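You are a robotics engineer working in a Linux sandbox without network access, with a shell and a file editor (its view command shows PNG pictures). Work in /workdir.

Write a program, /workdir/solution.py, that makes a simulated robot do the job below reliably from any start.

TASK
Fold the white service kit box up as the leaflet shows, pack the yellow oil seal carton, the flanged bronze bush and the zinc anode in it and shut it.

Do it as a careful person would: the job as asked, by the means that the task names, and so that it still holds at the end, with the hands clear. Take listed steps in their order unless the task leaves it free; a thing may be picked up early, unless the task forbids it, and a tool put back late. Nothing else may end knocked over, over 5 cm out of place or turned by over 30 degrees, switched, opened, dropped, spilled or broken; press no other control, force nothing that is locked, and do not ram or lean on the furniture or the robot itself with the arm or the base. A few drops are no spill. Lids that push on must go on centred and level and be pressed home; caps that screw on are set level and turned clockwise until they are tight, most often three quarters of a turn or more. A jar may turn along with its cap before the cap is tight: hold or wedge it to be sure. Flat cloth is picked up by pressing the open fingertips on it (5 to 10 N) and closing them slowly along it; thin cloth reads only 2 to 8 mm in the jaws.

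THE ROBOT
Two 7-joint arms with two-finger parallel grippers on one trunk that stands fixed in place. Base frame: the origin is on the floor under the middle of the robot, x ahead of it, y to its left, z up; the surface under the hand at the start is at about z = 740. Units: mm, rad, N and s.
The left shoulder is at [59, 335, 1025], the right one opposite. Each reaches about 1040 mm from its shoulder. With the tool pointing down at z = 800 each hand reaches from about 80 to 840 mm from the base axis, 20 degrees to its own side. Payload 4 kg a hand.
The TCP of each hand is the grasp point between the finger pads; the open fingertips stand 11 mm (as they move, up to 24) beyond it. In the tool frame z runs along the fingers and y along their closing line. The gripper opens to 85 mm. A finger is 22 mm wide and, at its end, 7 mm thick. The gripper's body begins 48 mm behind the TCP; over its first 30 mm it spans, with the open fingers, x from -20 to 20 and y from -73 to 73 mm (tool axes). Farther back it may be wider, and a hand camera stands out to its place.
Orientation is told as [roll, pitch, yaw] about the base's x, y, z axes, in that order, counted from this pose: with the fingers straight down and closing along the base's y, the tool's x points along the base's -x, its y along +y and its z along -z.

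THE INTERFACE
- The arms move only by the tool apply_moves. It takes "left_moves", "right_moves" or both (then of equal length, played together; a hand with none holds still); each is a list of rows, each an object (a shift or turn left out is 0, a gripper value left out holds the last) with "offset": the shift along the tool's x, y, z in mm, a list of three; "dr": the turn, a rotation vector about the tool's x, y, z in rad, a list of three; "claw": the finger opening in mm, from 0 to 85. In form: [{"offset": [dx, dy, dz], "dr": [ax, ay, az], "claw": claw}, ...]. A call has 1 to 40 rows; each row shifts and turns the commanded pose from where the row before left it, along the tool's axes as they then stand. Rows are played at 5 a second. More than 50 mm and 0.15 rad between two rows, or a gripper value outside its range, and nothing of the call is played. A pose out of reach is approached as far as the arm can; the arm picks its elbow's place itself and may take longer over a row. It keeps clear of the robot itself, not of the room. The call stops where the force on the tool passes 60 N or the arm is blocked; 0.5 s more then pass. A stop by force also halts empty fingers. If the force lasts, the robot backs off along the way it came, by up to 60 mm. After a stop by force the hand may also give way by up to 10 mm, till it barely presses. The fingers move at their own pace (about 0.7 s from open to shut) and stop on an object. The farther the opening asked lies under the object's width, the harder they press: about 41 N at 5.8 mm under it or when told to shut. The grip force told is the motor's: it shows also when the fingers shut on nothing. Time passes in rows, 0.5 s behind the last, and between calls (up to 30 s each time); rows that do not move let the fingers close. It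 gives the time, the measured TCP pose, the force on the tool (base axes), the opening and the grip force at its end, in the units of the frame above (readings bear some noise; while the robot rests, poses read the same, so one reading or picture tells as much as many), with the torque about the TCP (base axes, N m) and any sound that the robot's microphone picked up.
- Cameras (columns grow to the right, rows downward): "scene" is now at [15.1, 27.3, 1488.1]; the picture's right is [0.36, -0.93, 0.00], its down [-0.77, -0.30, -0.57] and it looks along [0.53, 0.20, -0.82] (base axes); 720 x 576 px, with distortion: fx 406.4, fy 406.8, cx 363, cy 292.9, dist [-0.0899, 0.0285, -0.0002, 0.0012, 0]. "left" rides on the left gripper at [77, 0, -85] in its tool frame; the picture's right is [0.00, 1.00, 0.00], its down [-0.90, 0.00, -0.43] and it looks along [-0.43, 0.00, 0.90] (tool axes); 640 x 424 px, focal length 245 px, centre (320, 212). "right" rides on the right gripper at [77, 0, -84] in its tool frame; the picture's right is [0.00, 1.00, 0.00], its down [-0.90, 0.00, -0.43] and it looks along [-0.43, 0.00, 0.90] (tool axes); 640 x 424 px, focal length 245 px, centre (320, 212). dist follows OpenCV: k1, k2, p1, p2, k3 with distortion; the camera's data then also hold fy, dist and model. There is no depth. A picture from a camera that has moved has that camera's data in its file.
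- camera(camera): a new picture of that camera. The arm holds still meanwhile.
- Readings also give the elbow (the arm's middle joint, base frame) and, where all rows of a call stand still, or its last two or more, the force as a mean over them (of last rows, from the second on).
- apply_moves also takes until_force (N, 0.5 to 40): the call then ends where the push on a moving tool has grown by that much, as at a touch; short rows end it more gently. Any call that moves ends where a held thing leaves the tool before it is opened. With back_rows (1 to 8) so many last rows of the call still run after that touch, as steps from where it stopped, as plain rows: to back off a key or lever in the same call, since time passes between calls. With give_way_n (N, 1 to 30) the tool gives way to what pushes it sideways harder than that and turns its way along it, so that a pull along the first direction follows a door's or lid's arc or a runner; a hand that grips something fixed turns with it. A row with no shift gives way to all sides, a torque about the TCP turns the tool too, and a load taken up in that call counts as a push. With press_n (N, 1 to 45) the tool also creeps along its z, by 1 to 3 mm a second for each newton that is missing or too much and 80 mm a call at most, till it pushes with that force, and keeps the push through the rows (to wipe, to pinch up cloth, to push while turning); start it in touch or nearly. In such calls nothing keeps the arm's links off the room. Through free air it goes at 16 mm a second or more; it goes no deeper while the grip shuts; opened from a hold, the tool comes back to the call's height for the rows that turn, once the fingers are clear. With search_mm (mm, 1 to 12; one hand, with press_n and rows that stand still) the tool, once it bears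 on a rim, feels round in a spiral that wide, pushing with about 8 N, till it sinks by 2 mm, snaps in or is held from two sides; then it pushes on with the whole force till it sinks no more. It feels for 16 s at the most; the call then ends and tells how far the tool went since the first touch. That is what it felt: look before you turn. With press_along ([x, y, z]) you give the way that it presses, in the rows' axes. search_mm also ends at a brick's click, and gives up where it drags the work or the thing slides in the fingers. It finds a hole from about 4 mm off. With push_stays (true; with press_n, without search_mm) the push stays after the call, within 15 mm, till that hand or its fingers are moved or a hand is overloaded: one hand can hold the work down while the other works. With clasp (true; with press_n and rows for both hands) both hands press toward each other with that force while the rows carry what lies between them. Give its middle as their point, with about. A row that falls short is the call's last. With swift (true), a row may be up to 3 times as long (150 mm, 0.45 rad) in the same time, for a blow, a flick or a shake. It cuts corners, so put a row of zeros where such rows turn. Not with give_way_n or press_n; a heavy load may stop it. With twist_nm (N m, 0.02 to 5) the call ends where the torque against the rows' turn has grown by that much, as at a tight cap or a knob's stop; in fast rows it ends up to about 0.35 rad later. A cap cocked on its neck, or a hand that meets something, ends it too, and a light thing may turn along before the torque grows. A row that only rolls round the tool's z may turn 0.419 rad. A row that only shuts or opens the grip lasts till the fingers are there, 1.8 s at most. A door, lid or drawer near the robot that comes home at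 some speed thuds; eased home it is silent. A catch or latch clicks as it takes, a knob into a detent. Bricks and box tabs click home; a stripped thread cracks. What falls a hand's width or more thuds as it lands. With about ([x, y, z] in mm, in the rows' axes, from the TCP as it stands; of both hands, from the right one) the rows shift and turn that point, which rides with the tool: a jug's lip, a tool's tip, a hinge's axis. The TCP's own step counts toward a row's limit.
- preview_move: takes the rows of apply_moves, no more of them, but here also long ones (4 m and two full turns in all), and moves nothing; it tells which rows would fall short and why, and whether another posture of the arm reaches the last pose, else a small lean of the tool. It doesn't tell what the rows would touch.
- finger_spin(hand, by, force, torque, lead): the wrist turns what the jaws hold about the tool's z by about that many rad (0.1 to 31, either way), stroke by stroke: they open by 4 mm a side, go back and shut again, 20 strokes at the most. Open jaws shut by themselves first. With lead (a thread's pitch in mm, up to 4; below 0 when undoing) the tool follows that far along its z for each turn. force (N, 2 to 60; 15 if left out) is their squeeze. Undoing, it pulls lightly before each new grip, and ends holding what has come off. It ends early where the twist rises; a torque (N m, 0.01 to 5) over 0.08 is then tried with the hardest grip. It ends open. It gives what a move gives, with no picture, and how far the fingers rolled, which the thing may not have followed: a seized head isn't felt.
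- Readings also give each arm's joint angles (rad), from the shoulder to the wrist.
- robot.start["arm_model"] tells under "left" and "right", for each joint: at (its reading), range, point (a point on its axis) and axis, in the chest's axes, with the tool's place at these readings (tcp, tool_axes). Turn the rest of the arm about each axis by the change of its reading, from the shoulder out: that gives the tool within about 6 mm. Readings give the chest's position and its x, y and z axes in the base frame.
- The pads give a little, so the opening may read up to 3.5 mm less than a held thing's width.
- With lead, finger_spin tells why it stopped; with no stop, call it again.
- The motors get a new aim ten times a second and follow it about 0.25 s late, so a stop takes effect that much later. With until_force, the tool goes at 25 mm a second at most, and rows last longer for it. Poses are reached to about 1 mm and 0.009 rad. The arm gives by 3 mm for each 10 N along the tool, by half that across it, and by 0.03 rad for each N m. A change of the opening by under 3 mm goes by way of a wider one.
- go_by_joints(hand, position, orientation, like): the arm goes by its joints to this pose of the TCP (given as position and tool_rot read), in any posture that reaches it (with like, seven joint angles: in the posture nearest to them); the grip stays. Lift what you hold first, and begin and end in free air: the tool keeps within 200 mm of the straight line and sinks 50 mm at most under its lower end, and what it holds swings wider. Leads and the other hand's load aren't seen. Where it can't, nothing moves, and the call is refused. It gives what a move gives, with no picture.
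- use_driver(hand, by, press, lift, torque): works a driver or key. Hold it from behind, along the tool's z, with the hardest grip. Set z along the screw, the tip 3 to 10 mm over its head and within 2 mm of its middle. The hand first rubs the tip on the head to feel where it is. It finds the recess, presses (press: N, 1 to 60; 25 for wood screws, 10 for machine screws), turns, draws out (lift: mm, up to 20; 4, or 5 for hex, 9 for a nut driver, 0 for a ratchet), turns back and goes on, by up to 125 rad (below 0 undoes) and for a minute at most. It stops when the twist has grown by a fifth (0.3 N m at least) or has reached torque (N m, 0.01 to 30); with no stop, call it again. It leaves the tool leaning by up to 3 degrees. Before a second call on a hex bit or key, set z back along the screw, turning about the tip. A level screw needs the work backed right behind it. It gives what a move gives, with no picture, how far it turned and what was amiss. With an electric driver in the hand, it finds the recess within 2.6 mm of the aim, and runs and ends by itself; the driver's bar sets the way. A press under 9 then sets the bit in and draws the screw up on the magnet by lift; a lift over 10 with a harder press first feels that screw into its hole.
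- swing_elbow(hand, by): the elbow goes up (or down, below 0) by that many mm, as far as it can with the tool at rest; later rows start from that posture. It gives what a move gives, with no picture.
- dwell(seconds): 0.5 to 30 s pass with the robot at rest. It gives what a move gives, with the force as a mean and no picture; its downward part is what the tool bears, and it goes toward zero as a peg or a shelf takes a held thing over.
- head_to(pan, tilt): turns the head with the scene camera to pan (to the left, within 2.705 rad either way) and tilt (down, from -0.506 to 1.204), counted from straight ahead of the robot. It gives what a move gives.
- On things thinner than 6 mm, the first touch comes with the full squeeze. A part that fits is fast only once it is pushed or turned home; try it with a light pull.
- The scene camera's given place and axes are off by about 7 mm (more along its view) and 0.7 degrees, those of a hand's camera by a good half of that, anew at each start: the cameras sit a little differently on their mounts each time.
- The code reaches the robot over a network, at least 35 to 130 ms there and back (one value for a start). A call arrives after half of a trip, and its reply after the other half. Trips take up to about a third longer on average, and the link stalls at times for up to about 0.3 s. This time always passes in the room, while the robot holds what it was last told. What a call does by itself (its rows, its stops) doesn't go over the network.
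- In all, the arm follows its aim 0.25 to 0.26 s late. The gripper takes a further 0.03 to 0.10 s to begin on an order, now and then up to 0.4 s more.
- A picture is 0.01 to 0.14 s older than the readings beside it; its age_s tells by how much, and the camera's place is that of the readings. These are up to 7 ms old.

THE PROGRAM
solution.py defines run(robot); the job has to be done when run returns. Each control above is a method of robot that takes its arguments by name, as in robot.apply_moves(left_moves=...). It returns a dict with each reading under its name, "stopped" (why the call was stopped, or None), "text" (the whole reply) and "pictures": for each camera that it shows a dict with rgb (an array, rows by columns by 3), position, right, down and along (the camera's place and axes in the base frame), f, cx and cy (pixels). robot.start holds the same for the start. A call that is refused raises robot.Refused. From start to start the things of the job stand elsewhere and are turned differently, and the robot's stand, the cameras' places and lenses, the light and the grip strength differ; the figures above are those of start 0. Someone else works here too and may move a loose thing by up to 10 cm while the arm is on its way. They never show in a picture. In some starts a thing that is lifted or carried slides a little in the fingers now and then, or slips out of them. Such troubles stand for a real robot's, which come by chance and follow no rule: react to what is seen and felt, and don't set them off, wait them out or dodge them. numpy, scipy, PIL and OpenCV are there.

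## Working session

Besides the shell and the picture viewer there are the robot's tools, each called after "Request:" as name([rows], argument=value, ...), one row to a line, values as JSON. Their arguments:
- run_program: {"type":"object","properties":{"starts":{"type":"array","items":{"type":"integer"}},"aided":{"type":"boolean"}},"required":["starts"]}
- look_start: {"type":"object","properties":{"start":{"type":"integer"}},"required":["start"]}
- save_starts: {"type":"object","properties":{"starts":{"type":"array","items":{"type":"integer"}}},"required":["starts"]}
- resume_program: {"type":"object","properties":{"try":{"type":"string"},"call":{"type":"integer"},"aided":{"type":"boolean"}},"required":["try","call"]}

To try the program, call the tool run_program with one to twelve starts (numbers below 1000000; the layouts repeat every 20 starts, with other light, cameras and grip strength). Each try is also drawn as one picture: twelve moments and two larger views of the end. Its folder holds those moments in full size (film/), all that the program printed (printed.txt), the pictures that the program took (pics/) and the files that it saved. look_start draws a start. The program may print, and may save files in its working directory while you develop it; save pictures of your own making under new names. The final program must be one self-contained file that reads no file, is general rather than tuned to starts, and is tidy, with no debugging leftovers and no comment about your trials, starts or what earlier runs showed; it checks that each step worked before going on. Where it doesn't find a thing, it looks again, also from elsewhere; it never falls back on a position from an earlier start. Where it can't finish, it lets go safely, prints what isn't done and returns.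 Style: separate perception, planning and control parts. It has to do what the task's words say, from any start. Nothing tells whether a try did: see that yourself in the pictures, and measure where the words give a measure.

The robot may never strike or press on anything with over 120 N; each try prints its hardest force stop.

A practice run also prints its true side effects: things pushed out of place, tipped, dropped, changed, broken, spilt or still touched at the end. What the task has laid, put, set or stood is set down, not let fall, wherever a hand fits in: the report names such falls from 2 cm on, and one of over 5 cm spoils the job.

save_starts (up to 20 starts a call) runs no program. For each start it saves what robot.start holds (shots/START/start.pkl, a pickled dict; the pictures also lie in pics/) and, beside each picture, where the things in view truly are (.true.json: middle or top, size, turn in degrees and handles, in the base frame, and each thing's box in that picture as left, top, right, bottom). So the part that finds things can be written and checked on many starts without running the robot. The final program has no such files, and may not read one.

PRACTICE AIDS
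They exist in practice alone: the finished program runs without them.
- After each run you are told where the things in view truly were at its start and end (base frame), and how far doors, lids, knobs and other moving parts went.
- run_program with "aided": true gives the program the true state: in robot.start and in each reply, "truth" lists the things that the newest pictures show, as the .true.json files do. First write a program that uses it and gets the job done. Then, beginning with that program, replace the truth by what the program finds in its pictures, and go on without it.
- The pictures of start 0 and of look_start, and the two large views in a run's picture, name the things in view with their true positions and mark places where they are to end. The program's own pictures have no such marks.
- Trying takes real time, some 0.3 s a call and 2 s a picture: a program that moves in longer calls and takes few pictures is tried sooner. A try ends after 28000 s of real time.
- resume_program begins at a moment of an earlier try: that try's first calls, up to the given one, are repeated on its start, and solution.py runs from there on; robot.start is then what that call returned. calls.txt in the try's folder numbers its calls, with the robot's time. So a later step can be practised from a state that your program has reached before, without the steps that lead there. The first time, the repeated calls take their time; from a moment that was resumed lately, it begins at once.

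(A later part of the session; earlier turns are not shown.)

```bash
cd /workdir; cat src/a_model.py
```

```text
"""Folds the roll-end service kit box, packs three parts in it and shuts it.

The file has five parts: the model of the box, perception, planning, control and the job.
Lengths are in mm, forces in N and angles in degrees. The box's own frame has its origin on
the bench under the middle of the floor, U towards the lid, V to the left and Z up.
"""
import itertools
import re
from collections.abc import Callable
from contextlib import suppress
from dataclasses import dataclass, replace
from functools import cached_property, partial

import cv2
import numpy as np
from scipy.ndimage import map_coordinates
from scipy.spatial.transform import Rotation

# ======================================================================================
# Model
# ======================================================================================

U, V, Z = np.eye(3)
HANDS = ("left", "right")
SIDE = {"left": 1, "right": -1}
OTHER = {"left": "right", "right": "left"}

BENCH_Z = 740.0
CARD = 2.6
HALF = CARD / 2
FLOOR_U, FLOOR_V = 64.1, 101.6
WALL, WALL_TOP, INNER_WALL = 43.1, 7.0, 42.0
EAR_U = 60.6
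LID, LID_V, WING, FLAP = 117.6, 97.0, 34.5, 35.2
LID_U = FLOOR_U + WALL
FLAP_U = LID_U + LID
RIDGE_U = -FLOOR_U + WALL_TOP / 2
RIM_Z = WALL + CARD


def vec(*values):
    return np.array(values, float)


def turn(vector):
    """Rotation matrix for a rotation vector given in degrees."""
    return cv2.Rodrigues(np.radians(np.asarray(vector, float)))[0]


def swung(out, angle):
    """Direction and inner normal of a panel that lay along `out` and is folded by `angle`."""
    c, s = np.cos(np.radians(angle)), np.sin(np.radians(angle))
    return c * out + s * Z, c * Z - s * out


def wrapped(angle, period=360.0):
    return (angle + period / 2) % period - period / 2


@dataclass(frozen=True)
class Place:
    """A frame that lies on the bench."""
    x: float = 0.0
    y: float = 0.0
    yaw: float = 0.0

    @property
    def axes(self):
        return turn(self.yaw * Z)

    def world(self, points):
        return np.asarray(points, float) @ self.axes.T + (self.x, self.y, BENCH_Z)

    def local(self, points):
        return (np.asarray(points, float) - (self.x, self.y, BENCH_Z)) @ self.axes

    def towards(self, other, share):
        return Place(self.x + share * (other.x - self.x), self.y + share * (other.y - self.y),
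                     self.yaw + share * wrapped(other.yaw - self.yaw))

    def distance(self, other):
        return float(np.hypot(other.x - self.x, other.y - self.y))

    def near(self, other, distance, angle):
        return self.distance(other) < distance and abs(wrapped(other.yaw - self.yaw)) < angle


BASE = Place()


@dataclass(frozen=True)
class Panel:
    """A stiff piece of the blank. Its outline starts and ends on the crease to its parent."""
    parent: str
    out: np.ndarray
    outline: np.ndarray


def _panel(parent, out, start, profile, centre=0.0):
    """`profile` lists (distance from the crease, position along it) for each corner."""
    along = V if out[0] else U
    corners = [(start + depth) * out + (centre + place) * along + HALF * Z for depth, place in profile]
    return Panel(parent, out, np.array(corners))


def _strip(depth, half, far_half=None):
    far_half = far_half or half
    return [(0, -half), (depth, -far_half), (depth, far_half), (0, half)]


def _blank():
    panels = {
        "floor": _panel("", U, -FLOOR_U, _strip(2 * FLOOR_U, FLOOR_V)),
        "front wall": _panel("floor", -U, FLOOR_U, _strip(WALL, 102.5)),
        "wall top": _panel("front wall", -U, LID_U, _strip(WALL_TOP, 98)),
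        "inner wall": _panel("wall top", -U, LID_U + WALL_TOP, _strip(INNER_WALL, 98, 96)),
        "back wall": _panel("floor", U, FLOOR_U, _strip(WALL, 101)),
        "lid": _panel("back wall", U, LID_U, _strip(LID, LID_V)),
        "flap": _panel("lid", U, FLAP_U, _strip(FLAP, 92, 82)),
    }
    wing = [(0, 6.6), (6, 7.6), (14, 13), (21, 20.6), (28, 31.4), (WING, 46), (WING, 98), (0, 110)]
    for hand, s in SIDE.items():
        side = f"{hand} side"
        panels[side] = _panel("floor", s * V, FLOOR_V, _strip(WALL, EAR_U))
        for end, out, length in (("front", -U, 55.4), ("back", U, 49.4)):
            ear = [(0, 104), (length, 104), (length, 133), (length - 18, 143), (0, 143)]
            panels[f"{hand} {end} ear"] = _panel(side, out, EAR_U, [(d, s * v) for d, v in ear])
        panels[f"{hand} wing"] = _panel("lid", s * V, LID_V, wing, LID_U)
    return panels


PANELS = _blank()
FLAT = {name: 0.0 for name in PANELS if name != "floor"}


def fold_up(shape):
    """Rotation and shift of every panel in the box's frame, given the angle of every crease."""
    moves = {"floor": (np.eye(3), np.zeros(3))}
    for name, panel in PANELS.items():
        if panel.parent:
            rotation, shift = moves[panel.parent]
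            crease = panel.outline[0]
            own = turn(shape[name] * vec(panel.out[1], -panel.out[0], 0))
            moves[name] = rotation @ own, rotation @ (crease - own @ crease) + shift
    return moves


def slab(name, moves):
    """Corners of both faces of a folded panel."""
    rotation, shift = moves[name]
    outline = PANELS[name].outline
    return np.vstack([outline + HALF * Z, outline - HALF * Z]) @ rotation.T + shift


@dataclass(frozen=True)
class Box:
    """Where the box stands and how far each crease is folded."""
    place: Place
    shape: dict

    def folded(self, angles):
        return replace(self, shape={**self.shape, **angles})

    @cached_property
    def solids(self):
        moves = fold_up(self.shape)
        return [slab(name, moves) for name in PANELS]


@dataclass(frozen=True)
class Part:
    """A thing to pack. Its colour is a range each of hue, saturation and brightness (bench = 1),
    and its solids are the pieces of it that show that colour."""
    name: str
    colour: tuple
    solids: tuple
    grip: float
    symmetry: int
    spot: tuple


def _block(length, width, height):
    return np.array(list(itertools.product((-length / 2, length / 2), (-width / 2, width / 2), (CARD, CARD + height))))


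def _cylinder(diameter, height):
    return np.array([turn(angle * Z) @ (diameter / 2, 0, z) for angle in range(0, 360, 20) for z in (CARD, CARD + height)])


PARTS = (
    Part("oil seal carton", ((33, 66), (0.25, 2), (0.5, 9)), (_block(54, 54, 18),), 54, 90, (2, 54)),
    Part("bronze bush", ((5, 33), (0.25, 2), (0.35, 9)), (_cylinder(41, 4), _cylinder(32, 22)), 32, 15, (16, -5)),
    Part("zinc anode", ((160, 270), (0.025, 0.18), (0.45, 1.9)), (_block(55, 29, 18)[1::2],), 30, 180, (-12, -52)),
)
TRAY_COLOUR = ((195, 250), (0.25, 2), (0.1, 9))
BENCH_COLOUR = np.array([0.82, 1.0, 0.91])


class Setback(Exception):
    """A step did not go as planned."""
```

```bash
cd /workdir; cat src/c_plan.py
```

```text
# ======================================================================================
# Planning
# ======================================================================================

SHOULDER = {hand: vec(60, 335 * s, 1025) for hand, s in SIDE.items()}
WRIST = 333.0
FINGERTIPS = np.array([[x, y, z] for x in (-11, 11) for y, z in ((-6, 0), (6, 0), (-11.5, 6), (11.5, 6))], float)
NO_PUSH = np.zeros(3)
CLEAR_Z = 72.0
BENCH_PUSH = 4.0


@dataclass(frozen=True)
class Stance:
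    """How a hand is turned: its spin about the vertical and the wrist's lean to the back and left."""
    spin: float
    back: float = 0.0
    left: float = 0.0

    @property
    def axes(self):
        return turn(self.back * V) @ turn(-self.left * U) @ turn(self.spin * Z)

    def extent(self, direction):
        """How far the closed fingertips stand out from their middle in this direction."""
        return float(np.max(FINGERTIPS @ self.axes.T @ direction))

    def at(self, tip, opening=0.0, push=NO_PUSH, claw=None):
        return Pose(np.asarray(tip, float), self.axes, opening, push, opening if claw is None else claw)

    def against(self, point, direction, force):
        """Closed fingertips pressing on a face at `point`."""
        return self.at(point - direction * self.extent(direction), push=force * direction)


@dataclass(frozen=True)
class Pose:
    """The middle between the fingertips, the hand's turn, the gap of the fingers and their push."""
    tip: np.ndarray
    axes: np.ndarray
    opening: float
    push: np.ndarray
    claw: float

    def shifted(self, by):
        return replace(self, tip=self.tip + by, push=NO_PUSH)

    def raised_to(self, z):
        return self.shifted(Z * max(0.0, z - self.tip[2]))

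    def pushing(self, push):
        return replace(self, push=push)

    def opened(self, claw):
        """The same place for the hand's body, with the fingers told another gap."""
        return replace(self, claw=min(85.0, claw))

    def moved(self, own_frame, frame):
        """This pose, given in its own frame, as seen in another."""
        rotation = frame.axes.T @ own_frame.axes
        return replace(self, tip=frame.local(own_frame.world(self.tip)), axes=rotation @ self.axes, push=rotation @ self.push)


def upright(hand):
    return Stance(180 * SIDE[hand])


def parked(hand, spin=None, z=130.0, opening=0.0):
    """Beside the box and out of the scene camera's view of it."""
    return Stance(180 * SIDE[hand] if spin is None else spin).at((40, 215 * SIDE[hand], z), opening)


def aside(hand):
    """In the base frame, out of the scene camera's view of the work and off the wall on the right."""
    return upright(hand).at((380, 85 + 395 * SIDE[hand], 300), 85)


ASIDE_JOINTS = {"left": [-0.33, 0.12, 0.1, 1.72, 0.0, 1.3, 0.46], "right": [0.0, 0.12, -0.13, 1.77, 0.0, 1.25, -0.12]}


def overlooking(hand):
    """In the base frame, where the hands' cameras see the box from two different slopes."""
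    return Stance(270 * SIDE[hand]).at((470 + 100 * SIDE[hand], 140 + 230 * SIDE[hand], 200), 85)


def survey_poses(place):
    """Poses in the base frame from which each hand's camera sees the blank from two opposite sides."""
    middle = np.clip(BASE.local(place.world(50 * U)), (400, 90, 170), (500, 170, 170))
    return [{"left": Stance(270).at(middle + 130 * V, 85), "right": Stance(-270).at(middle - 130 * V, 85)},
            {"left": Stance(90).at(middle + 20 * V, 85), "right": Stance(-180).at(middle - 260 * V, 85)},
            {"left": Stance(180).at(middle + 260 * V, 85), "right": Stance(-90).at(middle - 20 * V, 85)}]


# ---- Where to work and how to get the box there ----

BENCH_MIDDLE = Place(480, 50)
EASIEST = Place(420, 140)


def reach_margin(hand, tips):
    """How far the wrist over these fingertips stays within its reach and off the other shoulder."""
    own, other = (np.linalg.norm(tips + WRIST * Z - SHOULDER[name], axis=-1) for name in (hand, OTHER[hand]))
    return np.min([own - 245, 725 - own, other - 200], axis=0)


def filled(*corners, spacing=25.0):
    """Points that cover a shape which is symmetric about U, given the corners of its left half."""
    us, vs = np.array(corners, float).T
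    stations = np.union1d(us, np.arange(us[0], us[-1], spacing))
    return np.array([(u, across, 0) for u, v in zip(stations, np.interp(stations, us, vs))
                     for across in np.linspace(-v, v, int(2 * v / spacing) + 2)])


@dataclass(frozen=True, eq=False)
class Stage:
    """What some steps need of the box's place: free room, points within each arm's reach, and
    so much bench in front of the floor."""
    room: np.ndarray
    reaches: dict
    support: float

    def merit(self, bench, xs, ys, yaw):
        def spread(points):
            return Place(0, 0, yaw).world(points) + np.stack([xs, ys, 0 * xs], axis=-1)[..., None, :]

        room = bench.clearance(spread(self.room)).min(axis=-1)
        support = spread([(-FLOOR_U - self.support, v, 0) for v in (-FLOOR_V, FLOOR_V)])[..., 0].min(axis=-1) - bench.edge
        reach = np.min([reach_margin(hand, spread([(u, v, 0) for u, v in tips])).min(axis=-1)
                        for hand, tips in self.reaches.items()], axis=0)
        return (np.interp(room, [0, 1, 10, 30], [-150, -30, 0, 6]) + np.interp(support, [-80, -15, 0, 20], [-300, -40, 0, 4])
                + np.interp(reach, [-100, 0, 25, 70], [-300, -30, 0, 8])
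                - 0.02 * np.hypot(xs - EASIEST.x, ys - EASIEST.y) - 0.4 * abs(yaw) - 3 * max(0, abs(yaw) - 16))

    def best_place(self, bench):
        xs, ys = (grid.ravel() for grid in np.meshgrid(np.arange(300.0, 541, 5), np.arange(0.0, 381, 10)))
        options = []
        for yaw in range(-15, 16, 5):
            merit = self.merit(bench, xs, ys, yaw)
            best = int(np.argmax(merit))
            options.append((merit[best], Place(xs[best], ys[best], yaw)))
        return max(options, key=lambda option: option[0])[1]

    def loss(self, bench, place, best):
        return self.merit(bench, *vec(best.x, best.y), best.yaw) - self.merit(bench, *vec(place.x, place.y), place.yaw)


WALL_STAGE = Stage(filled((-195, 135), (-110, 160), (-20, 180), (20, 180), (110, 160), (205, 138), (264, 86)),
                   {"left": [(-45, 140), (-78, 66), (96, 134), (0, 165), (96, 60)],
                    "right": [(-190, -20), (-140, -120), (96, -134), (96, -60), (0, -165)]}, 20)
LID_STAGE = Stage(filled((-80, 125), (60, 130), (140, 168), (205, 168), (270, 100), (312, 65)),
                  {"left": [(286, 15), (177, 150), (-100, 15)], "right": [(177, -150), (177, -70), (2, 58), (-146, -184)]}, 10)
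PACK_STAGE = Stage(filled((-80, 125), (200, 125), (250, 60)),
                   {"left": [(230, 15), (-100, 15)], "right": [(115, -130), (2, 58), (-146, -184)]}, 10)


@dataclass(frozen=True)
class Clasp:
    """Two opposite edges between which the closed hands can slide the box, as long as its
    creases lie within the given angles."""
    middle: np.ndarray
    axis: np.ndarray
    half_span: float
    creases: dict

    def suits(self, shape):
        return all(low < shape[name] < high for name, (low, high) in self.creases.items())

    def pose(self, hand, gap=0.0, force=0.0, above=None):
        outwards = SIDE[hand] * self.axis
        push = -force * outwards - BENCH_PUSH * Z * (self.middle[2] == 0)
        pose = upright(hand).at(self.middle + (self.half_span + gap) * outwards, push=push)
        return pose if above is None else pose.raised_to(above)

    def usable(self, bench, places):
        usable = np.ones(len(places), bool)
        for hand in HANDS:
            tips = np.array([place.world(self.pose(hand, 4).tip) for place in places])
            camera_sticks_out = SIDE[hand] * self.axis[0] > 0
            usable &= (reach_margin(hand, tips) > 5) & (bench.clearance(tips) > (34 if camera_sticks_out else 21))
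            usable &= (tips[:, 0] > bench.edge + 8) | (self.middle[2] > 10)
        return usable


def _lying(*names):
    return dict.fromkeys(names, (-8, 8))


CLASPS = (
    *(Clasp(vec(u, 0, 0), V, FLOOR_V + WALL + 6, _lying("left side", "right side")) for u in (0, 40, -40)),
    Clasp(vec(-20, 0, 28), V, FLOOR_V + HALF + 11.5, {"inner wall": (75, 110)}),
    Clasp(vec(177, 0, 0), V, LID_V + WING + 6, _lying("left wing", "right wing", "back wall")),
    Clasp(vec(52, 0, 0), U, 208 + 11, _lying("front wall", "back wall", "flap")),
)


def next_stroke(bench, box, goal):
    """The clasp and the places with which to begin the best way to `goal`. Such a way slides to
    where there is room to turn, turns and slides on, and may change its clasp between."""
    clasps = [clasp for clasp in CLASPS if clasp.suits(box.shape)]
    outline = BASE.local(Rim.placed(replace(box, place=BASE), RIM.points[::4], RIM.owners[::4]))

    def route(x, y):
        stops = [box.place, Place(x, y, box.place.yaw), Place(x, y, goal.yaw), goal]
        places = stops[:1]
        for a, b in zip(stops, stops[1:]):
            count = int(np.ceil(max(a.distance(b) / 14, abs(wrapped(b.yaw - a.yaw)) / 4)))
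            places += [a.towards(b, (index + 1) / count) for index in range(count)]
        return places

    def rated(places):
        usable = np.array([clasp.usable(bench, places) for clasp in clasps])
        strokes, done = [], 0
        while (runs := np.cumprod(usable[:, done:], axis=1).sum(axis=1)).max() > 1:
            strokes.append((clasps[np.argmax(runs)], places[done:done + runs.max()]))
            done += runs.max() - 1
        room = bench.clearance(np.array([place.world(outline) for place in places])).min(axis=1)
        inside = np.array([place.x for place in places]) - bench.edge
        cost = (len(places) + 8 * len(strokes) + 20 * (len(places) - 1 - done)
                + np.interp(room, [0, 6, 20], [40, 4, 0]).sum() + 2 * np.maximum(50 - inside, 0).sum())
        return cost, strokes

    turning_spots = [(box.place.x, box.place.y)] + [(goal.x + dx, goal.y + dy) for dx in range(-60, 91, 30) for dy in range(-90, 121, 30)]
    ways = [way for way in (rated(route(x, y)) for x, y in turning_spots if clasps) if way[1]]
    if not ways:
        raise Setback("the box offers no edges to slide it by")
    return min(ways, key=lambda way: way[0])[1][0]


# ---- Sides, wings and flap ----

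@dataclass(frozen=True)
class Hold:
    """A hand that pins the box to the bench and leans against the other hand's push."""
    hand: str
    spot: tuple
    stance: Stance
    push: np.ndarray

    @property
    def pose(self):
        return self.stance.against(vec(*self.spot, CARD), -Z, 0)


@dataclass(frozen=True)
class Fold:
    """A panel that a closed hand lifts off the bench by its edge and then bends past upright, so
    that it springs back to its `rest`: the least angle that will do, and the usual one."""
    panel: str
    hand: str
    hinge: np.ndarray
    out: np.ndarray
    depth: float
    stiffness: float
    edge_push: float
    overbend: float
    last_push: float
    rest: tuple
    hold: Hold
    viewpoint: tuple

    @property
    def stance(self):
        return upright(self.hand)

    @property
    def flank(self):
        """Half the width of the fingertips towards the panel: at their end and farther up."""
        return (11.0, 11.0) if self.out[0] else (6.0, 11.5)

    def outside(self, gap, z):
        return self.stance.at((self.hinge + self.out * (self.depth + self.flank[0] + gap)) * (1, 1, 0) + Z * z)

    def on_edge(self, angle, extra=0.0):
        along, normal = swung(self.out, angle)
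        tip = self.hinge + (self.depth - 1) * along - HALF * normal + (self.flank[0] - extra) * self.out
        lift = np.interp(angle, [0, 5, 15], [-BENCH_PUSH, self.stiffness / 3, self.stiffness])
        return self.stance.at(tip, push=lift * normal - np.interp(angle, [35, 85], [self.edge_push, 5]) * along)

    def lift(self, extra):
        """The way that carries the edge up, and the way off it."""
        path = [self.on_edge(angle, extra) for angle in np.arange(0, 86, 5)]
        away = path[-1].shifted(14 * self.out + 8 * Z)
        return path, [away, away.raised_to(CLEAR_Z), self.stance.at(self.viewpoint)]

    def behind(self, angle, force, preload=0.0):
        along, normal = swung(self.out, angle)
        overlap = np.interp(angle, [90, 130], [0.3, 0.18]) * self.depth
        tip = self.hinge + self.flank[1] * self.out - HALF * normal
        if angle <= 90:
            tip = tip + self.depth * along - overlap * Z
        else:
            tip = tip + (self.depth - overlap) * along
            tip = tip - normal * ((tip - self.hinge) @ normal + HALF + self.stance.extent(normal))
        return self.stance.at(np.maximum(tip, (-np.inf, -np.inf, 2)), push=force * normal - preload * along)

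    def bend(self, start, top):
        path = [self.behind(angle, np.interp(angle, [130, 146], [self.stiffness, self.last_push]),
                            np.interp(angle, [30, 65], [self.stiffness, 0]))
                for angle in np.linspace(min(start, 60), top, 18)]
        return [path[0].shifted(12 * self.out), path[0]] + path

    def let_go(self, top):
        unloaded = self.behind(top, 0)
        away = unloaded.shifted(14 * self.out + 28 * Z)
        return [unloaded, away, away.raised_to(CLEAR_Z), self.stance.at(self.viewpoint)]


def side_fold(hand):
    s = SIDE[hand]
    hold = Hold(OTHER[hand], (0, -45 * s), Stance(-180 * s, left=-12 * s), 4 * s * V - 36 * Z)
    return Fold(f"{hand} side", hand, vec(0, s * FLOOR_V, HALF), s * V, WALL, 3.6, 16, 153, 13, (78, 88), hold, (0, 162 * s, CLEAR_Z))


def wing_fold(hand):
    s = SIDE[hand]
    hold = Hold(OTHER[hand], (172, -45 * s), Stance(-180 * s, left=-12 * s), 4 * s * V - 36 * Z)
    return Fold(f"{hand} wing", hand, vec(177, s * LID_V, HALF), s * V, WING, 4.2, 16, 162, 7, (88, 96), hold, (177, 150 * s, CLEAR_Z))


FLAP_FOLD = Fold("flap", "left", vec(FLAP_U, 15, HALF), U, FLAP, 7.0, 20, 100, 7, (44, 58),
                 Hold("right", (165, -20), Stance(-270, left=-25), 8 * U - 38 * Z), (215, 110, 85))


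# ---- Ears ----

def ear_push(hand, end, angle):
    """The fingertips low against the outer face of an ear that is swung in by `angle`."""
    s, f = SIDE[hand], {"front": -1, "back": 1}[end]
    c, n = np.cos(np.radians(angle)), np.sin(np.radians(angle))
    along, normal = f * c * U - s * n * V, -f * n * U - s * c * V
    stance = Stance(180 * s, np.interp(angle, [20, 75], [10, 0]) * (f < 0), s * np.interp(angle, [50, 100], [6, 0]))
    return stance.against(vec(f * EAR_U, s * 102.2, 9) + 36 * along - HALF * normal, normal, 1.4)


def ear_paths(hand, end, start):
    """The way down beside the ear, the way that bends it and the way out again."""
    bend = [ear_push(hand, end, angle) for angle in np.linspace(start, 160, 18)]
    beside = bend[0].shifted(22 * SIDE[hand] * V)
    back = [ear_push(hand, end, angle).pushing(NO_PUSH) for angle in (135, 110, 85, 62)]
    return [beside.raised_to(CLEAR_Z), beside], bend + bend[-1:] * 14, back + [back[-1].raised_to(CLEAR_Z)]


def side_nudge(hand):
    """Sets a side upright again after its ears have levered it outwards."""
    fold = side_fold(hand)
    outside = fold.stance.at(140 * fold.out + 31 * Z)
    return ([outside.raised_to(CLEAR_Z), outside], [fold.behind(angle, 2) for angle in np.linspace(60, 95, 4)],
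            [outside, outside.raised_to(CLEAR_Z)])


# ---- The front wall, which rolls over the ears and locks into the floor ----

ROLLER = Stance(-270)
FRONT_HINGE = vec(-FLOOR_U, -20, HALF)
FRONT_LOOKOUT = ROLLER.at((-60, -130, CLEAR_Z))
FRONT_LIFT_HOLD = Hold("left", (-20, 30), Stance(180, 15, 12), -4 * V - 36 * Z)
FRONT_ROLL_HOLD = Hold("left", (28, 35), Stance(180, 15, 12), -4 * U - 33 * Z)


def is_rolled(box):
    """The front wall stays upright only while the inner wall is caught behind it."""
    return box.shape["front wall"] > 68


def front_edge(angle, extra=0.0):
    """The fingertips against the right edge of the front's strip, lifting it by friction."""
    along, normal = swung(-U, angle)
    tip = vec(-FLOOR_U, -108 + extra, HALF) + 76 * along - HALF * normal
    return ROLLER.at(tip, push=13 * V + np.interp(angle, [0, 5, 15], [-BENCH_PUSH, 1.2, 3.5]) * normal)


def on_strip(wall, top=0.0, inner=0.0, distance=INNER_WALL):
    """A point on the inner wall's outer face and its inward normal, for these three crease angles."""
    point = FRONT_HINGE
    for length, angle in ((WALL, wall), (WALL_TOP, wall + top), (distance, wall + top + inner)):
        along, normal = swung(-U, angle)
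        point = point + length * along
    return point - HALF * normal, normal


def front_fork(wall, top, opening=5.0, force=0.0):
    """The fingers loosely round the strip, down to the crease on top of the front wall."""
    tip = FRONT_HINGE + WALL * swung(-U, wall)[0] + 1.5 * swung(-U, wall + top)[0]
    return Stance(-270, back=wall + top - 90, left=-6).at(tip, opening, -force * Z)


def front_scoop(wall, top, inner):
    """The way down round the strip with open fingers, and the way that stands it up between them."""
    if wall + top + inner > 55:
        crease, end = front_fork(wall, top).tip, on_strip(wall, top, inner)[0]
        entry = ROLLER.at(((crease[0] + end[0]) / 2, crease[1], crease[2] + 2), abs(crease[0] - end[0]) + 32)
        return entry, [front_fork(wall, 90 - wall, 30)] + [front_fork(wall, 90 - wall)] * 3 + [front_fork(75, 15)] * 6
    stance, poses = Stance(-270, back=-8), []
    for angle in np.linspace(max(10, wall - 5), 62, 9):
        end, normal = on_strip(angle)
        pad = np.maximum(end - np.interp(angle, [30, 60], [14, 22]) * stance.axes @ Z, (-np.inf, -np.inf, 2))
        push = 3.2 * normal - np.interp(angle, [10, 15, 30, 62], [0, 7, 7, 0]) * swung(-U, angle)[0]
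        poses.append(stance.at(pad + 35 * stance.axes @ -V, 70, push))
    return poses[0].shifted(-10 * U), poses + [front_fork(60, 22, 30)] + [front_fork(58, 30)] * 3


def front_curl():
    """Creases the top of the wall over the inner fingertip, and the way out again."""
    bend = [front_fork(wall, top, force=7) for wall, top in ((50, 45), (40, 64), (30, 85))]
    opened = front_fork(45, 55, 40)
    return bend, [front_fork(45, 55)] + [opened] * 3 + [opened.shifted(65 * opened.axes @ Z)]


def front_roll_in():
    """The inner finger raises the wall by the strip and swings the strip in, while the outer one
    comes down behind the wall and backs it."""
    def straddling(angles, distance, force, outer, lean):
        stance = Stance(-270, back=-lean)
        point, normal = on_strip(*angles, distance)
        across, up = stance.axes @ -V, stance.axes @ Z
        corners = np.array([0 * up, 6 * across, 11.5 * across + 6 * up])
        pad = point - corners[np.argmax(corners @ normal)]
        opening = np.clip((pad[0] - outer) / across[0], 0, 46)
        return stance.at(pad - across * opening / 2, opening, force * (normal if normal[0] > 0 else normal[2] * Z))

    stages = [((14, 44, 2), 32, 0, -200, 5), ((33, 46, 2), 32, 1, -200, 5), ((56, 56, 4), 31, 3, -200, 9),
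              ((76, 68, 7), 29, 4, -100, 12), ((84, 74, 9), 29, 5, -80, 14), ((88, 82, 11), 30, 6, -70, 14)]
    stages += [((89, 92, 16), 32, 7, -66, 12)] * 3 + [((89, 96, 28), 35, 7, -66, 8)] * 3
    swing = [((89, 96, 40), 36, 7, -66, 5), ((89, 96, 52), 37, 7, -66, 2), ((89, 96, 62), 37, 5, -66, 0)]
    return [straddling(*stage) for stage in stages], [straddling(*stage) for stage in swing for _ in range(3)]


FRONT_PINCH = ROLLER.at((RIDGE_U, -20, 9), 10, claw=0)


def front_squeeze():
    """The inner fingertip slides down to the floor, where it has the best leverage, and shuts on the inner wall."""
    closing = [ROLLER.at((-66 + opening / 2, -20, 6), opening) for opening in (33, 28, 23, 18)]
    return [closing[0].pushing(-10 * Z)] * 5 + closing + [FRONT_PINCH] * 5


def on_ridge(stance, v):
    return stance.against(vec(RIDGE_U, v, RIM_Z), -Z, 0)


# ---- The lid ----

LID_RAISE_HOLD = Hold("right", (-20, -25), Stance(-15, -15, -20), -25 * Z)
RIDGE_STANCE = Stance(-15, -15, -20)
BLOCKER = Stance(-180, 6, -25)
ROUND_THE_BOX = [Stance(-15, 0, -8).at((-70, -175, 110)), Stance(-90).at((0, -195, 120)), Stance(-180, 6, -8).at((95, -165, 110))]
LID_LOOKOUTS = {"left": Stance(270).at((80, 200, 190), 85), "right": Stance(-180).at((50, -205, 140), 85)}


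def on_lid(wall, lid, distance):
    """A point on the lid's outer face and its inward normal."""
    along, normal = swung(U, wall + lid)
    return vec(FLOOR_U, 0, HALF) + WALL * swung(U, wall)[0] + distance * along - HALF * normal, normal


def flap_grip(wall, opening=0.0, pull=0.0, back_off=0.0):
    """The fingers round the standing flap while the back wall is raised by `wall`."""
    point, normal = on_lid(wall, 0, LID + pull)
    stance = Stance(270, back=-np.interp(wall, [15, 80], [0, 35]))
    return stance.at(point + HALF * normal + 20 * V + stance.axes @ Z * (13 + back_off), opening)


def lid_push(wall, lid, inset, opening, tilt=0.0, force=1.5):
    """The far finger on the lid, `inset` from the flap's crease; the near one in front of the flap."""
    point, normal = on_lid(wall, lid, LID - inset)
    point = point + U * inset * max(0.0, normal[2])
    return Stance(270, back=-tilt).at(point + 15 * V - turn(-tilt * V) @ U * opening / 2, opening, force * normal)


def lid_swing(start, end):
    """Pushes the lid from one pair of angles of the back wall and the lid to another."""
    count = 2 + int(np.abs(np.subtract(end, start)).sum() / 10)
    return [lid_push(wall, lid, np.interp(wall, [35, 90], [28, 15]), 70) for wall, lid in np.linspace(start, end, count)]


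def lid_tuck():
    """The near finger draws the flap in behind the front wall, and the far one lowers the lid."""
    stages = [(66, 24, 3, 1), (66, 32, 6, 3), (66, 40, 9, 5), (66, 46, 10, 7), (70, 45, 10, 7), (74, 44, 10, 7), (78, 43, 10, 7)]
    poses = []
    for lid, inset, tilt, force in stages:
        pose = lid_push(90, lid, inset, 46, tilt)
        poses += [pose.pushing(pose.push + force * U)] * 2
    blocks = [back_block(force) for *_, force in stages for _ in range(2)]
    return poses + [lid_push(90, 80, 43, 46, 9)], blocks + [back_block()]


def lid_home():
    """The far finger takes the lid down until the near one stands on the front wall."""
    path = [lid_push(90, lid, inset, 46, tilt) for lid, inset, tilt in ((84, 42.5, 5), (88, 42, 1), (90.5, 41.5, -1.2))]
    return path + [path[-1].shifted(-10 * Z)]


def back_block(force=0.0):
    return BLOCKER.against(vec(FLOOR_U + HALF + 1.5, 10, 22), -U, force)


# ---- The parts ----

GRASP_Z = 10.0
HOVER_Z = 85.0
PACKER = Stance(-90)
OVER_THE_BOX = PACKER.at((0, -20, 130), 85)


def grasp_pose(part, place, obstacles):
    """The right hand shut on a part, turned so that its fingers keep clear of these points and
    leant where the arm would not reach; all in the base frame."""
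    tip = vec(place.x, place.y, GRASP_Z)
    span = SHOULDER["right"][:2] - tip[:2]
    length = np.linalg.norm(span)
    lean = np.degrees(np.arcsin(np.clip((length - np.clip(length, 275, 685)) / WRIST, -0.35, 0.35))) * span / length

    def merit(spin):
        fingers = tip[:2] + np.outer((1, -1), turn(spin * Z)[:2, 1]) * (part.grip / 2 + 15)
        room = np.linalg.norm(fingers[:, None] - obstacles[:, :2], axis=-1).min()
        return min(room, 35) - 0.03 * abs(spin + 90)

    spins = wrapped(place.yaw + np.arange(0, 180, part.symmetry) + 90, 180) - 90
    return Stance(max(spins, key=merit), *lean).at(tip, part.grip, claw=0)


def carry_path(part, grasp):
    """Up, round the open lid and over the walls to the part's spot."""
    u, v, _ = grasp.tip
    stops = [(0, np.copysign(215, v)), part.spot] if u > 40 and abs(v) > FLOOR_V else [part.spot]
    return [grasp.raised_to(CLEAR_Z)] + [PACKER.at((*stop, CLEAR_Z), part.grip, claw=0) for stop in stops]


def lies_inside(place, box):
    u, v, _ = box.place.local(place.world(np.zeros(3)))
    return abs(u) < FLOOR_U and abs(v) < FLOOR_V


def is_stowed(part, place, box):
    """Whether a part at `place` lies on its own spot and leaves room for the lid's wings."""
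    middle, corners = (box.place.local(place.world(points)) for points in (np.zeros(3), np.vstack(part.solids)))
    return np.linalg.norm(middle[:2] - part.spot) < 11 and np.abs(corners[:, 1]).max() < LID_V - 6
```

```bash
cd /workdir; cat src/d_control.py
```

```text
# ======================================================================================
# Control
# ======================================================================================

DOWN = np.diag([-1.0, 1.0, -1.0])
ROW_TURN = 0.14
ROWS_PER_CALL = 40
JOINT_GIVE = 1e-6 * np.diag([0.96, 1.16, 1.06, 0.79, 0.21, 1.56, 0.0])
TOOL_GIVE = np.diag([0.18, 0.18, 0.28])
MOST_GIVE = 34.0


def finger_reach(opening):
    """How far the fingertips stand beyond the TCP."""
    return np.sqrt(57.5 ** 2 - (37 - (85.4 - np.clip(opening, 0, 85)) / 2) ** 2) - 33


def lean_and_spin(hand, rotation):
    """Splits a tool's rotation into a lean and a spin that lies within the wrist's range."""
    up = -rotation[:, 2]
    lean = np.cross(Z, up) / np.sinc(np.arccos(np.clip(up[2], -1, 1)) / np.pi) * 180 / np.pi
    level = turn(lean).T @ rotation @ DOWN
    middle = 135 * SIDE[hand]
    return np.append(lean[:2], middle + wrapped(np.degrees(np.arctan2(level[1, 0], level[0, 0])) - middle))


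def rotation_between(first, second):
    return Rotation.from_matrix(first.T @ second).as_rotvec()


class Arms:
    """Plays poses as rows, keeps track of what each hand is told and makes up for the arms' give."""

    def __init__(self, robot):
        self.robot, self.reading, self.place = robot, robot.start, BASE
        self.aim = {hand: self.measured(hand) for hand in HANDS}
        self.claw = {hand: min(85.0, self.opening(hand)) for hand in HANDS}
        self.clicks = 0

    def measured(self, hand):
        rotation = Rotation.from_euler("xyz", self.reading[f"{hand}_tool_rot"]).as_matrix() @ DOWN
        return np.array(self.reading[f"{hand}_position"], float), rotation

    def opening(self, hand):
        return float(self.reading[f"{hand}_gripper_width"])

    def push(self, hand):
        """The force that the hand exerts, in the box's frame."""
        return -np.array(self.reading[f"{hand}_force"], float) @ self.place.axes

    def pose(self, hand):
        position, rotation = self.measured(hand)
        tip = self.place.local(position + rotation[:, 2] * finger_reach(self.opening(hand)))
        return Pose(tip, self.place.axes.T @ rotation @ DOWN, self.opening(hand), NO_PUSH, self.claw[hand])

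    def give(self, hand):
        """The arm's compliance at the TCP in base axes, in mm per N."""
        model = self.robot.start["arm_model"][hand]
        rotation, shift, joints = np.eye(3), np.zeros(3), []
        for point, axis, at, angle in zip(model["point"], model["axis"], model["at"], self.reading[f"{hand}_joint angles"]):
            point, axis = rotation @ point + shift, rotation @ axis
            joints.append((point, axis))
            own = turn(np.degrees(angle - at) * axis)
            rotation, shift = own @ rotation, own @ (shift - point) + point
        tcp, tool = rotation @ model["tcp"] + shift, self.measured(hand)[1]
        levers = np.array([np.cross(axis, tcp - point) for point, axis in joints])
        return levers.T @ JOINT_GIVE @ levers + tool @ TOOL_GIVE @ tool.T

    def stiffness(self, hand, direction):
        """In N per mm, along a direction in the box's frame."""
        direction = self.place.axes @ direction
        return 1 / (direction @ self.give(hand) @ direction)

    def _target(self, hand, pose):
        rotation = self.place.axes @ pose.axes @ DOWN
        position = self.place.world(pose.tip) - rotation[:, 2] * finger_reach(pose.opening)
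        give = self.give(hand) @ self.place.axes @ pose.push
        return position + give / max(1.0, np.linalg.norm(give) / MOST_GIVE), rotation, float(pose.claw)

    def _subdivided(self, targets, step):
        """Equally long lists of targets, no two of them more than a row apart."""
        ways = {hand: [] for hand in targets}
        last = {hand: self.aim[hand] for hand in targets}
        for index in range(max(map(len, targets.values()))):
            legs = {}
            for hand, way in targets.items():
                position, rotation, claw = way[min(index, len(way) - 1)]
                legs[hand] = (last[hand][0], position, lean_and_spin(hand, last[hand][1]), lean_and_spin(hand, rotation), claw)
                last[hand] = position, rotation
            count = max(max(np.linalg.norm(b - a) / step, np.radians(np.linalg.norm(d - c)) / ROW_TURN)
                        for a, b, c, d, _ in legs.values())
            count = max(1, int(np.ceil(count - 0.02)))
            for share in np.arange(1, count + 1) / count:
                for hand, (a, b, c, d, claw) in legs.items():
                    x, y, spin = c + share * (d - c)
                    ways[hand].append((a + share * (b - a), turn((x, y, 0)) @ turn(spin * Z) @ DOWN, claw))
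        return ways

    def _rows(self, hand, way):
        rows = []
        for position, rotation, claw in way:
            last_position, last_rotation = self.aim[hand]
            rows.append({"offset": ((position - last_position) @ last_rotation).tolist(),
                         "dr": rotation_between(last_rotation, rotation).tolist(), "claw": claw})
            self.aim[hand], self.claw[hand] = (position, rotation), claw
        return rows

    def _settle(self, hand, lost):
        """Corrects the tracked aim by the reading: fully after a stop, gently in free air."""
        position, rotation = self.measured(hand)
        push = self.place.axes @ self.push(hand)
        aim, aim_rotation = self.aim[hand]
        loaded = np.linalg.norm(push) > 2.5
        if lost or (not loaded and np.linalg.norm(position - aim) > 4):
            self.aim[hand] = position + loaded * self.give(hand) @ push, rotation
        elif not loaded:
            halfway = Rotation.from_rotvec(rotation_between(aim_rotation, rotation) / 2).as_matrix()
            self.aim[hand] = (aim + position) / 2, aim_rotation @ halfway

    def move(self, step=40.0, until_force=None, **paths):
        """Takes each named hand through its poses; returns whether a touch ended the move."""
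        targets = {hand: [self._target(hand, pose) for pose in (path if isinstance(path, list) else [path])]
                   for hand, path in paths.items()}
        options = {} if until_force is None else {"until_force": until_force}
        interruptions = 0
        while any(targets.values()):
            kept = {hand: [(*self.aim[hand], self.claw[hand])] for hand in HANDS}
            ways = self._subdivided(targets, step)
            rows = {f"{hand}_moves": self._rows(hand, way[:ROWS_PER_CALL]) for hand, way in ways.items()}
            self.reading = self.robot.apply_moves(**rows, **options)
            text, stopped = self.reading["text"], self.reading["stopped"]
            self.clicks += text.count("click")
            short = re.search(r"\(row (\d+):.*short by ([\d.]+) mm", text)
            for hand in HANDS:
                if stopped or hand in ways:
                    self._settle(hand, lost=bool(stopped or short))
            if short:
                interruptions += 1
                if float(short[2]) > 8 or interruptions > 4:
                    raise Setback("a pose is out of reach")
                targets = {hand: way[int(short[1]):] for hand, way in ways.items()}
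            elif not stopped:
                targets = {hand: way[ROWS_PER_CALL:] for hand, way in ways.items()}
            elif "left the tool" in text and interruptions < 4:
                interruptions += 1
                row = re.search(r"stopped in row (\d+)", text)
                targets = {**kept, **{hand: way[int(row[1]) - 1 if row else 0:] for hand, way in ways.items()}}
            elif until_force is not None:
                return True
            else:
                raise Setback(f"an arm was stopped: {stopped}")
        return False

    def swing(self, hand, pose, joints):
        """Goes to a pose through free air, in the posture nearest to these joint angles."""
        position, rotation, _ = self._target(hand, pose)
        orientation = Rotation.from_matrix(rotation @ DOWN).as_euler("xyz")
        self.reading = self.robot.go_by_joints(hand=hand, position=position.tolist(), orientation=orientation.tolist(), like=joints)
        self._settle(hand, lost=True)

    def press(self, hand, pose, push):
        """Bears on something at `pose`, straight down at first, until the hand exerts `push`."""
        asked = 0.9 * push[2] * Z
        self.move(8, **{hand: [pose, pose.pushing(asked)]})
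        for _ in range(3):
            missing = push - self.push(hand)
            if np.linalg.norm(missing) < 3.5:
                break
            asked = asked + missing
            self.move(8, **{hand: pose.pushing(asked)})

    def ease_off(self, hand, z):
        """Takes the load off a hand and lifts it straight up to `z`."""
        pose = self.pose(hand)
        self.move(15, **{hand: [pose, pose.shifted(15 * Z)]})
        return pose.raised_to(z)

    def wait(self, seconds):
        self.reading = self.robot.dwell(seconds=seconds)

    def turn_head(self, pan, tilt):
        self.reading = self.robot.head_to(pan=pan, tilt=tilt)

    def picture(self, camera):
        return self.robot.camera(camera=camera)["pictures"][camera]

    def limbs(self, but=None):
        """Spheres that cover the arms."""
        spheres = []
        for hand in HANDS:
            if hand != but:
                position, rotation = self.measured(hand)
                for x, z, radius in ((0, -50, 55), (0, -95, 58), (72, -105, 50), (30, -125, 50)):
                    spheres.append([*(position + rotation @ (x, 0, z)), radius])
                joints = [position - 140 * rotation[:, 2], position - 309 * rotation[:, 2],
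                          np.array(self.reading[f"{hand}_elbow"], float), SHOULDER[hand]]
                for a, b, radius in zip(joints, joints[1:], (50, 65, 72)):
                    spheres += [[*centre, radius] for centre in np.linspace(a, b, 10)]
        return np.array(spheres)
```

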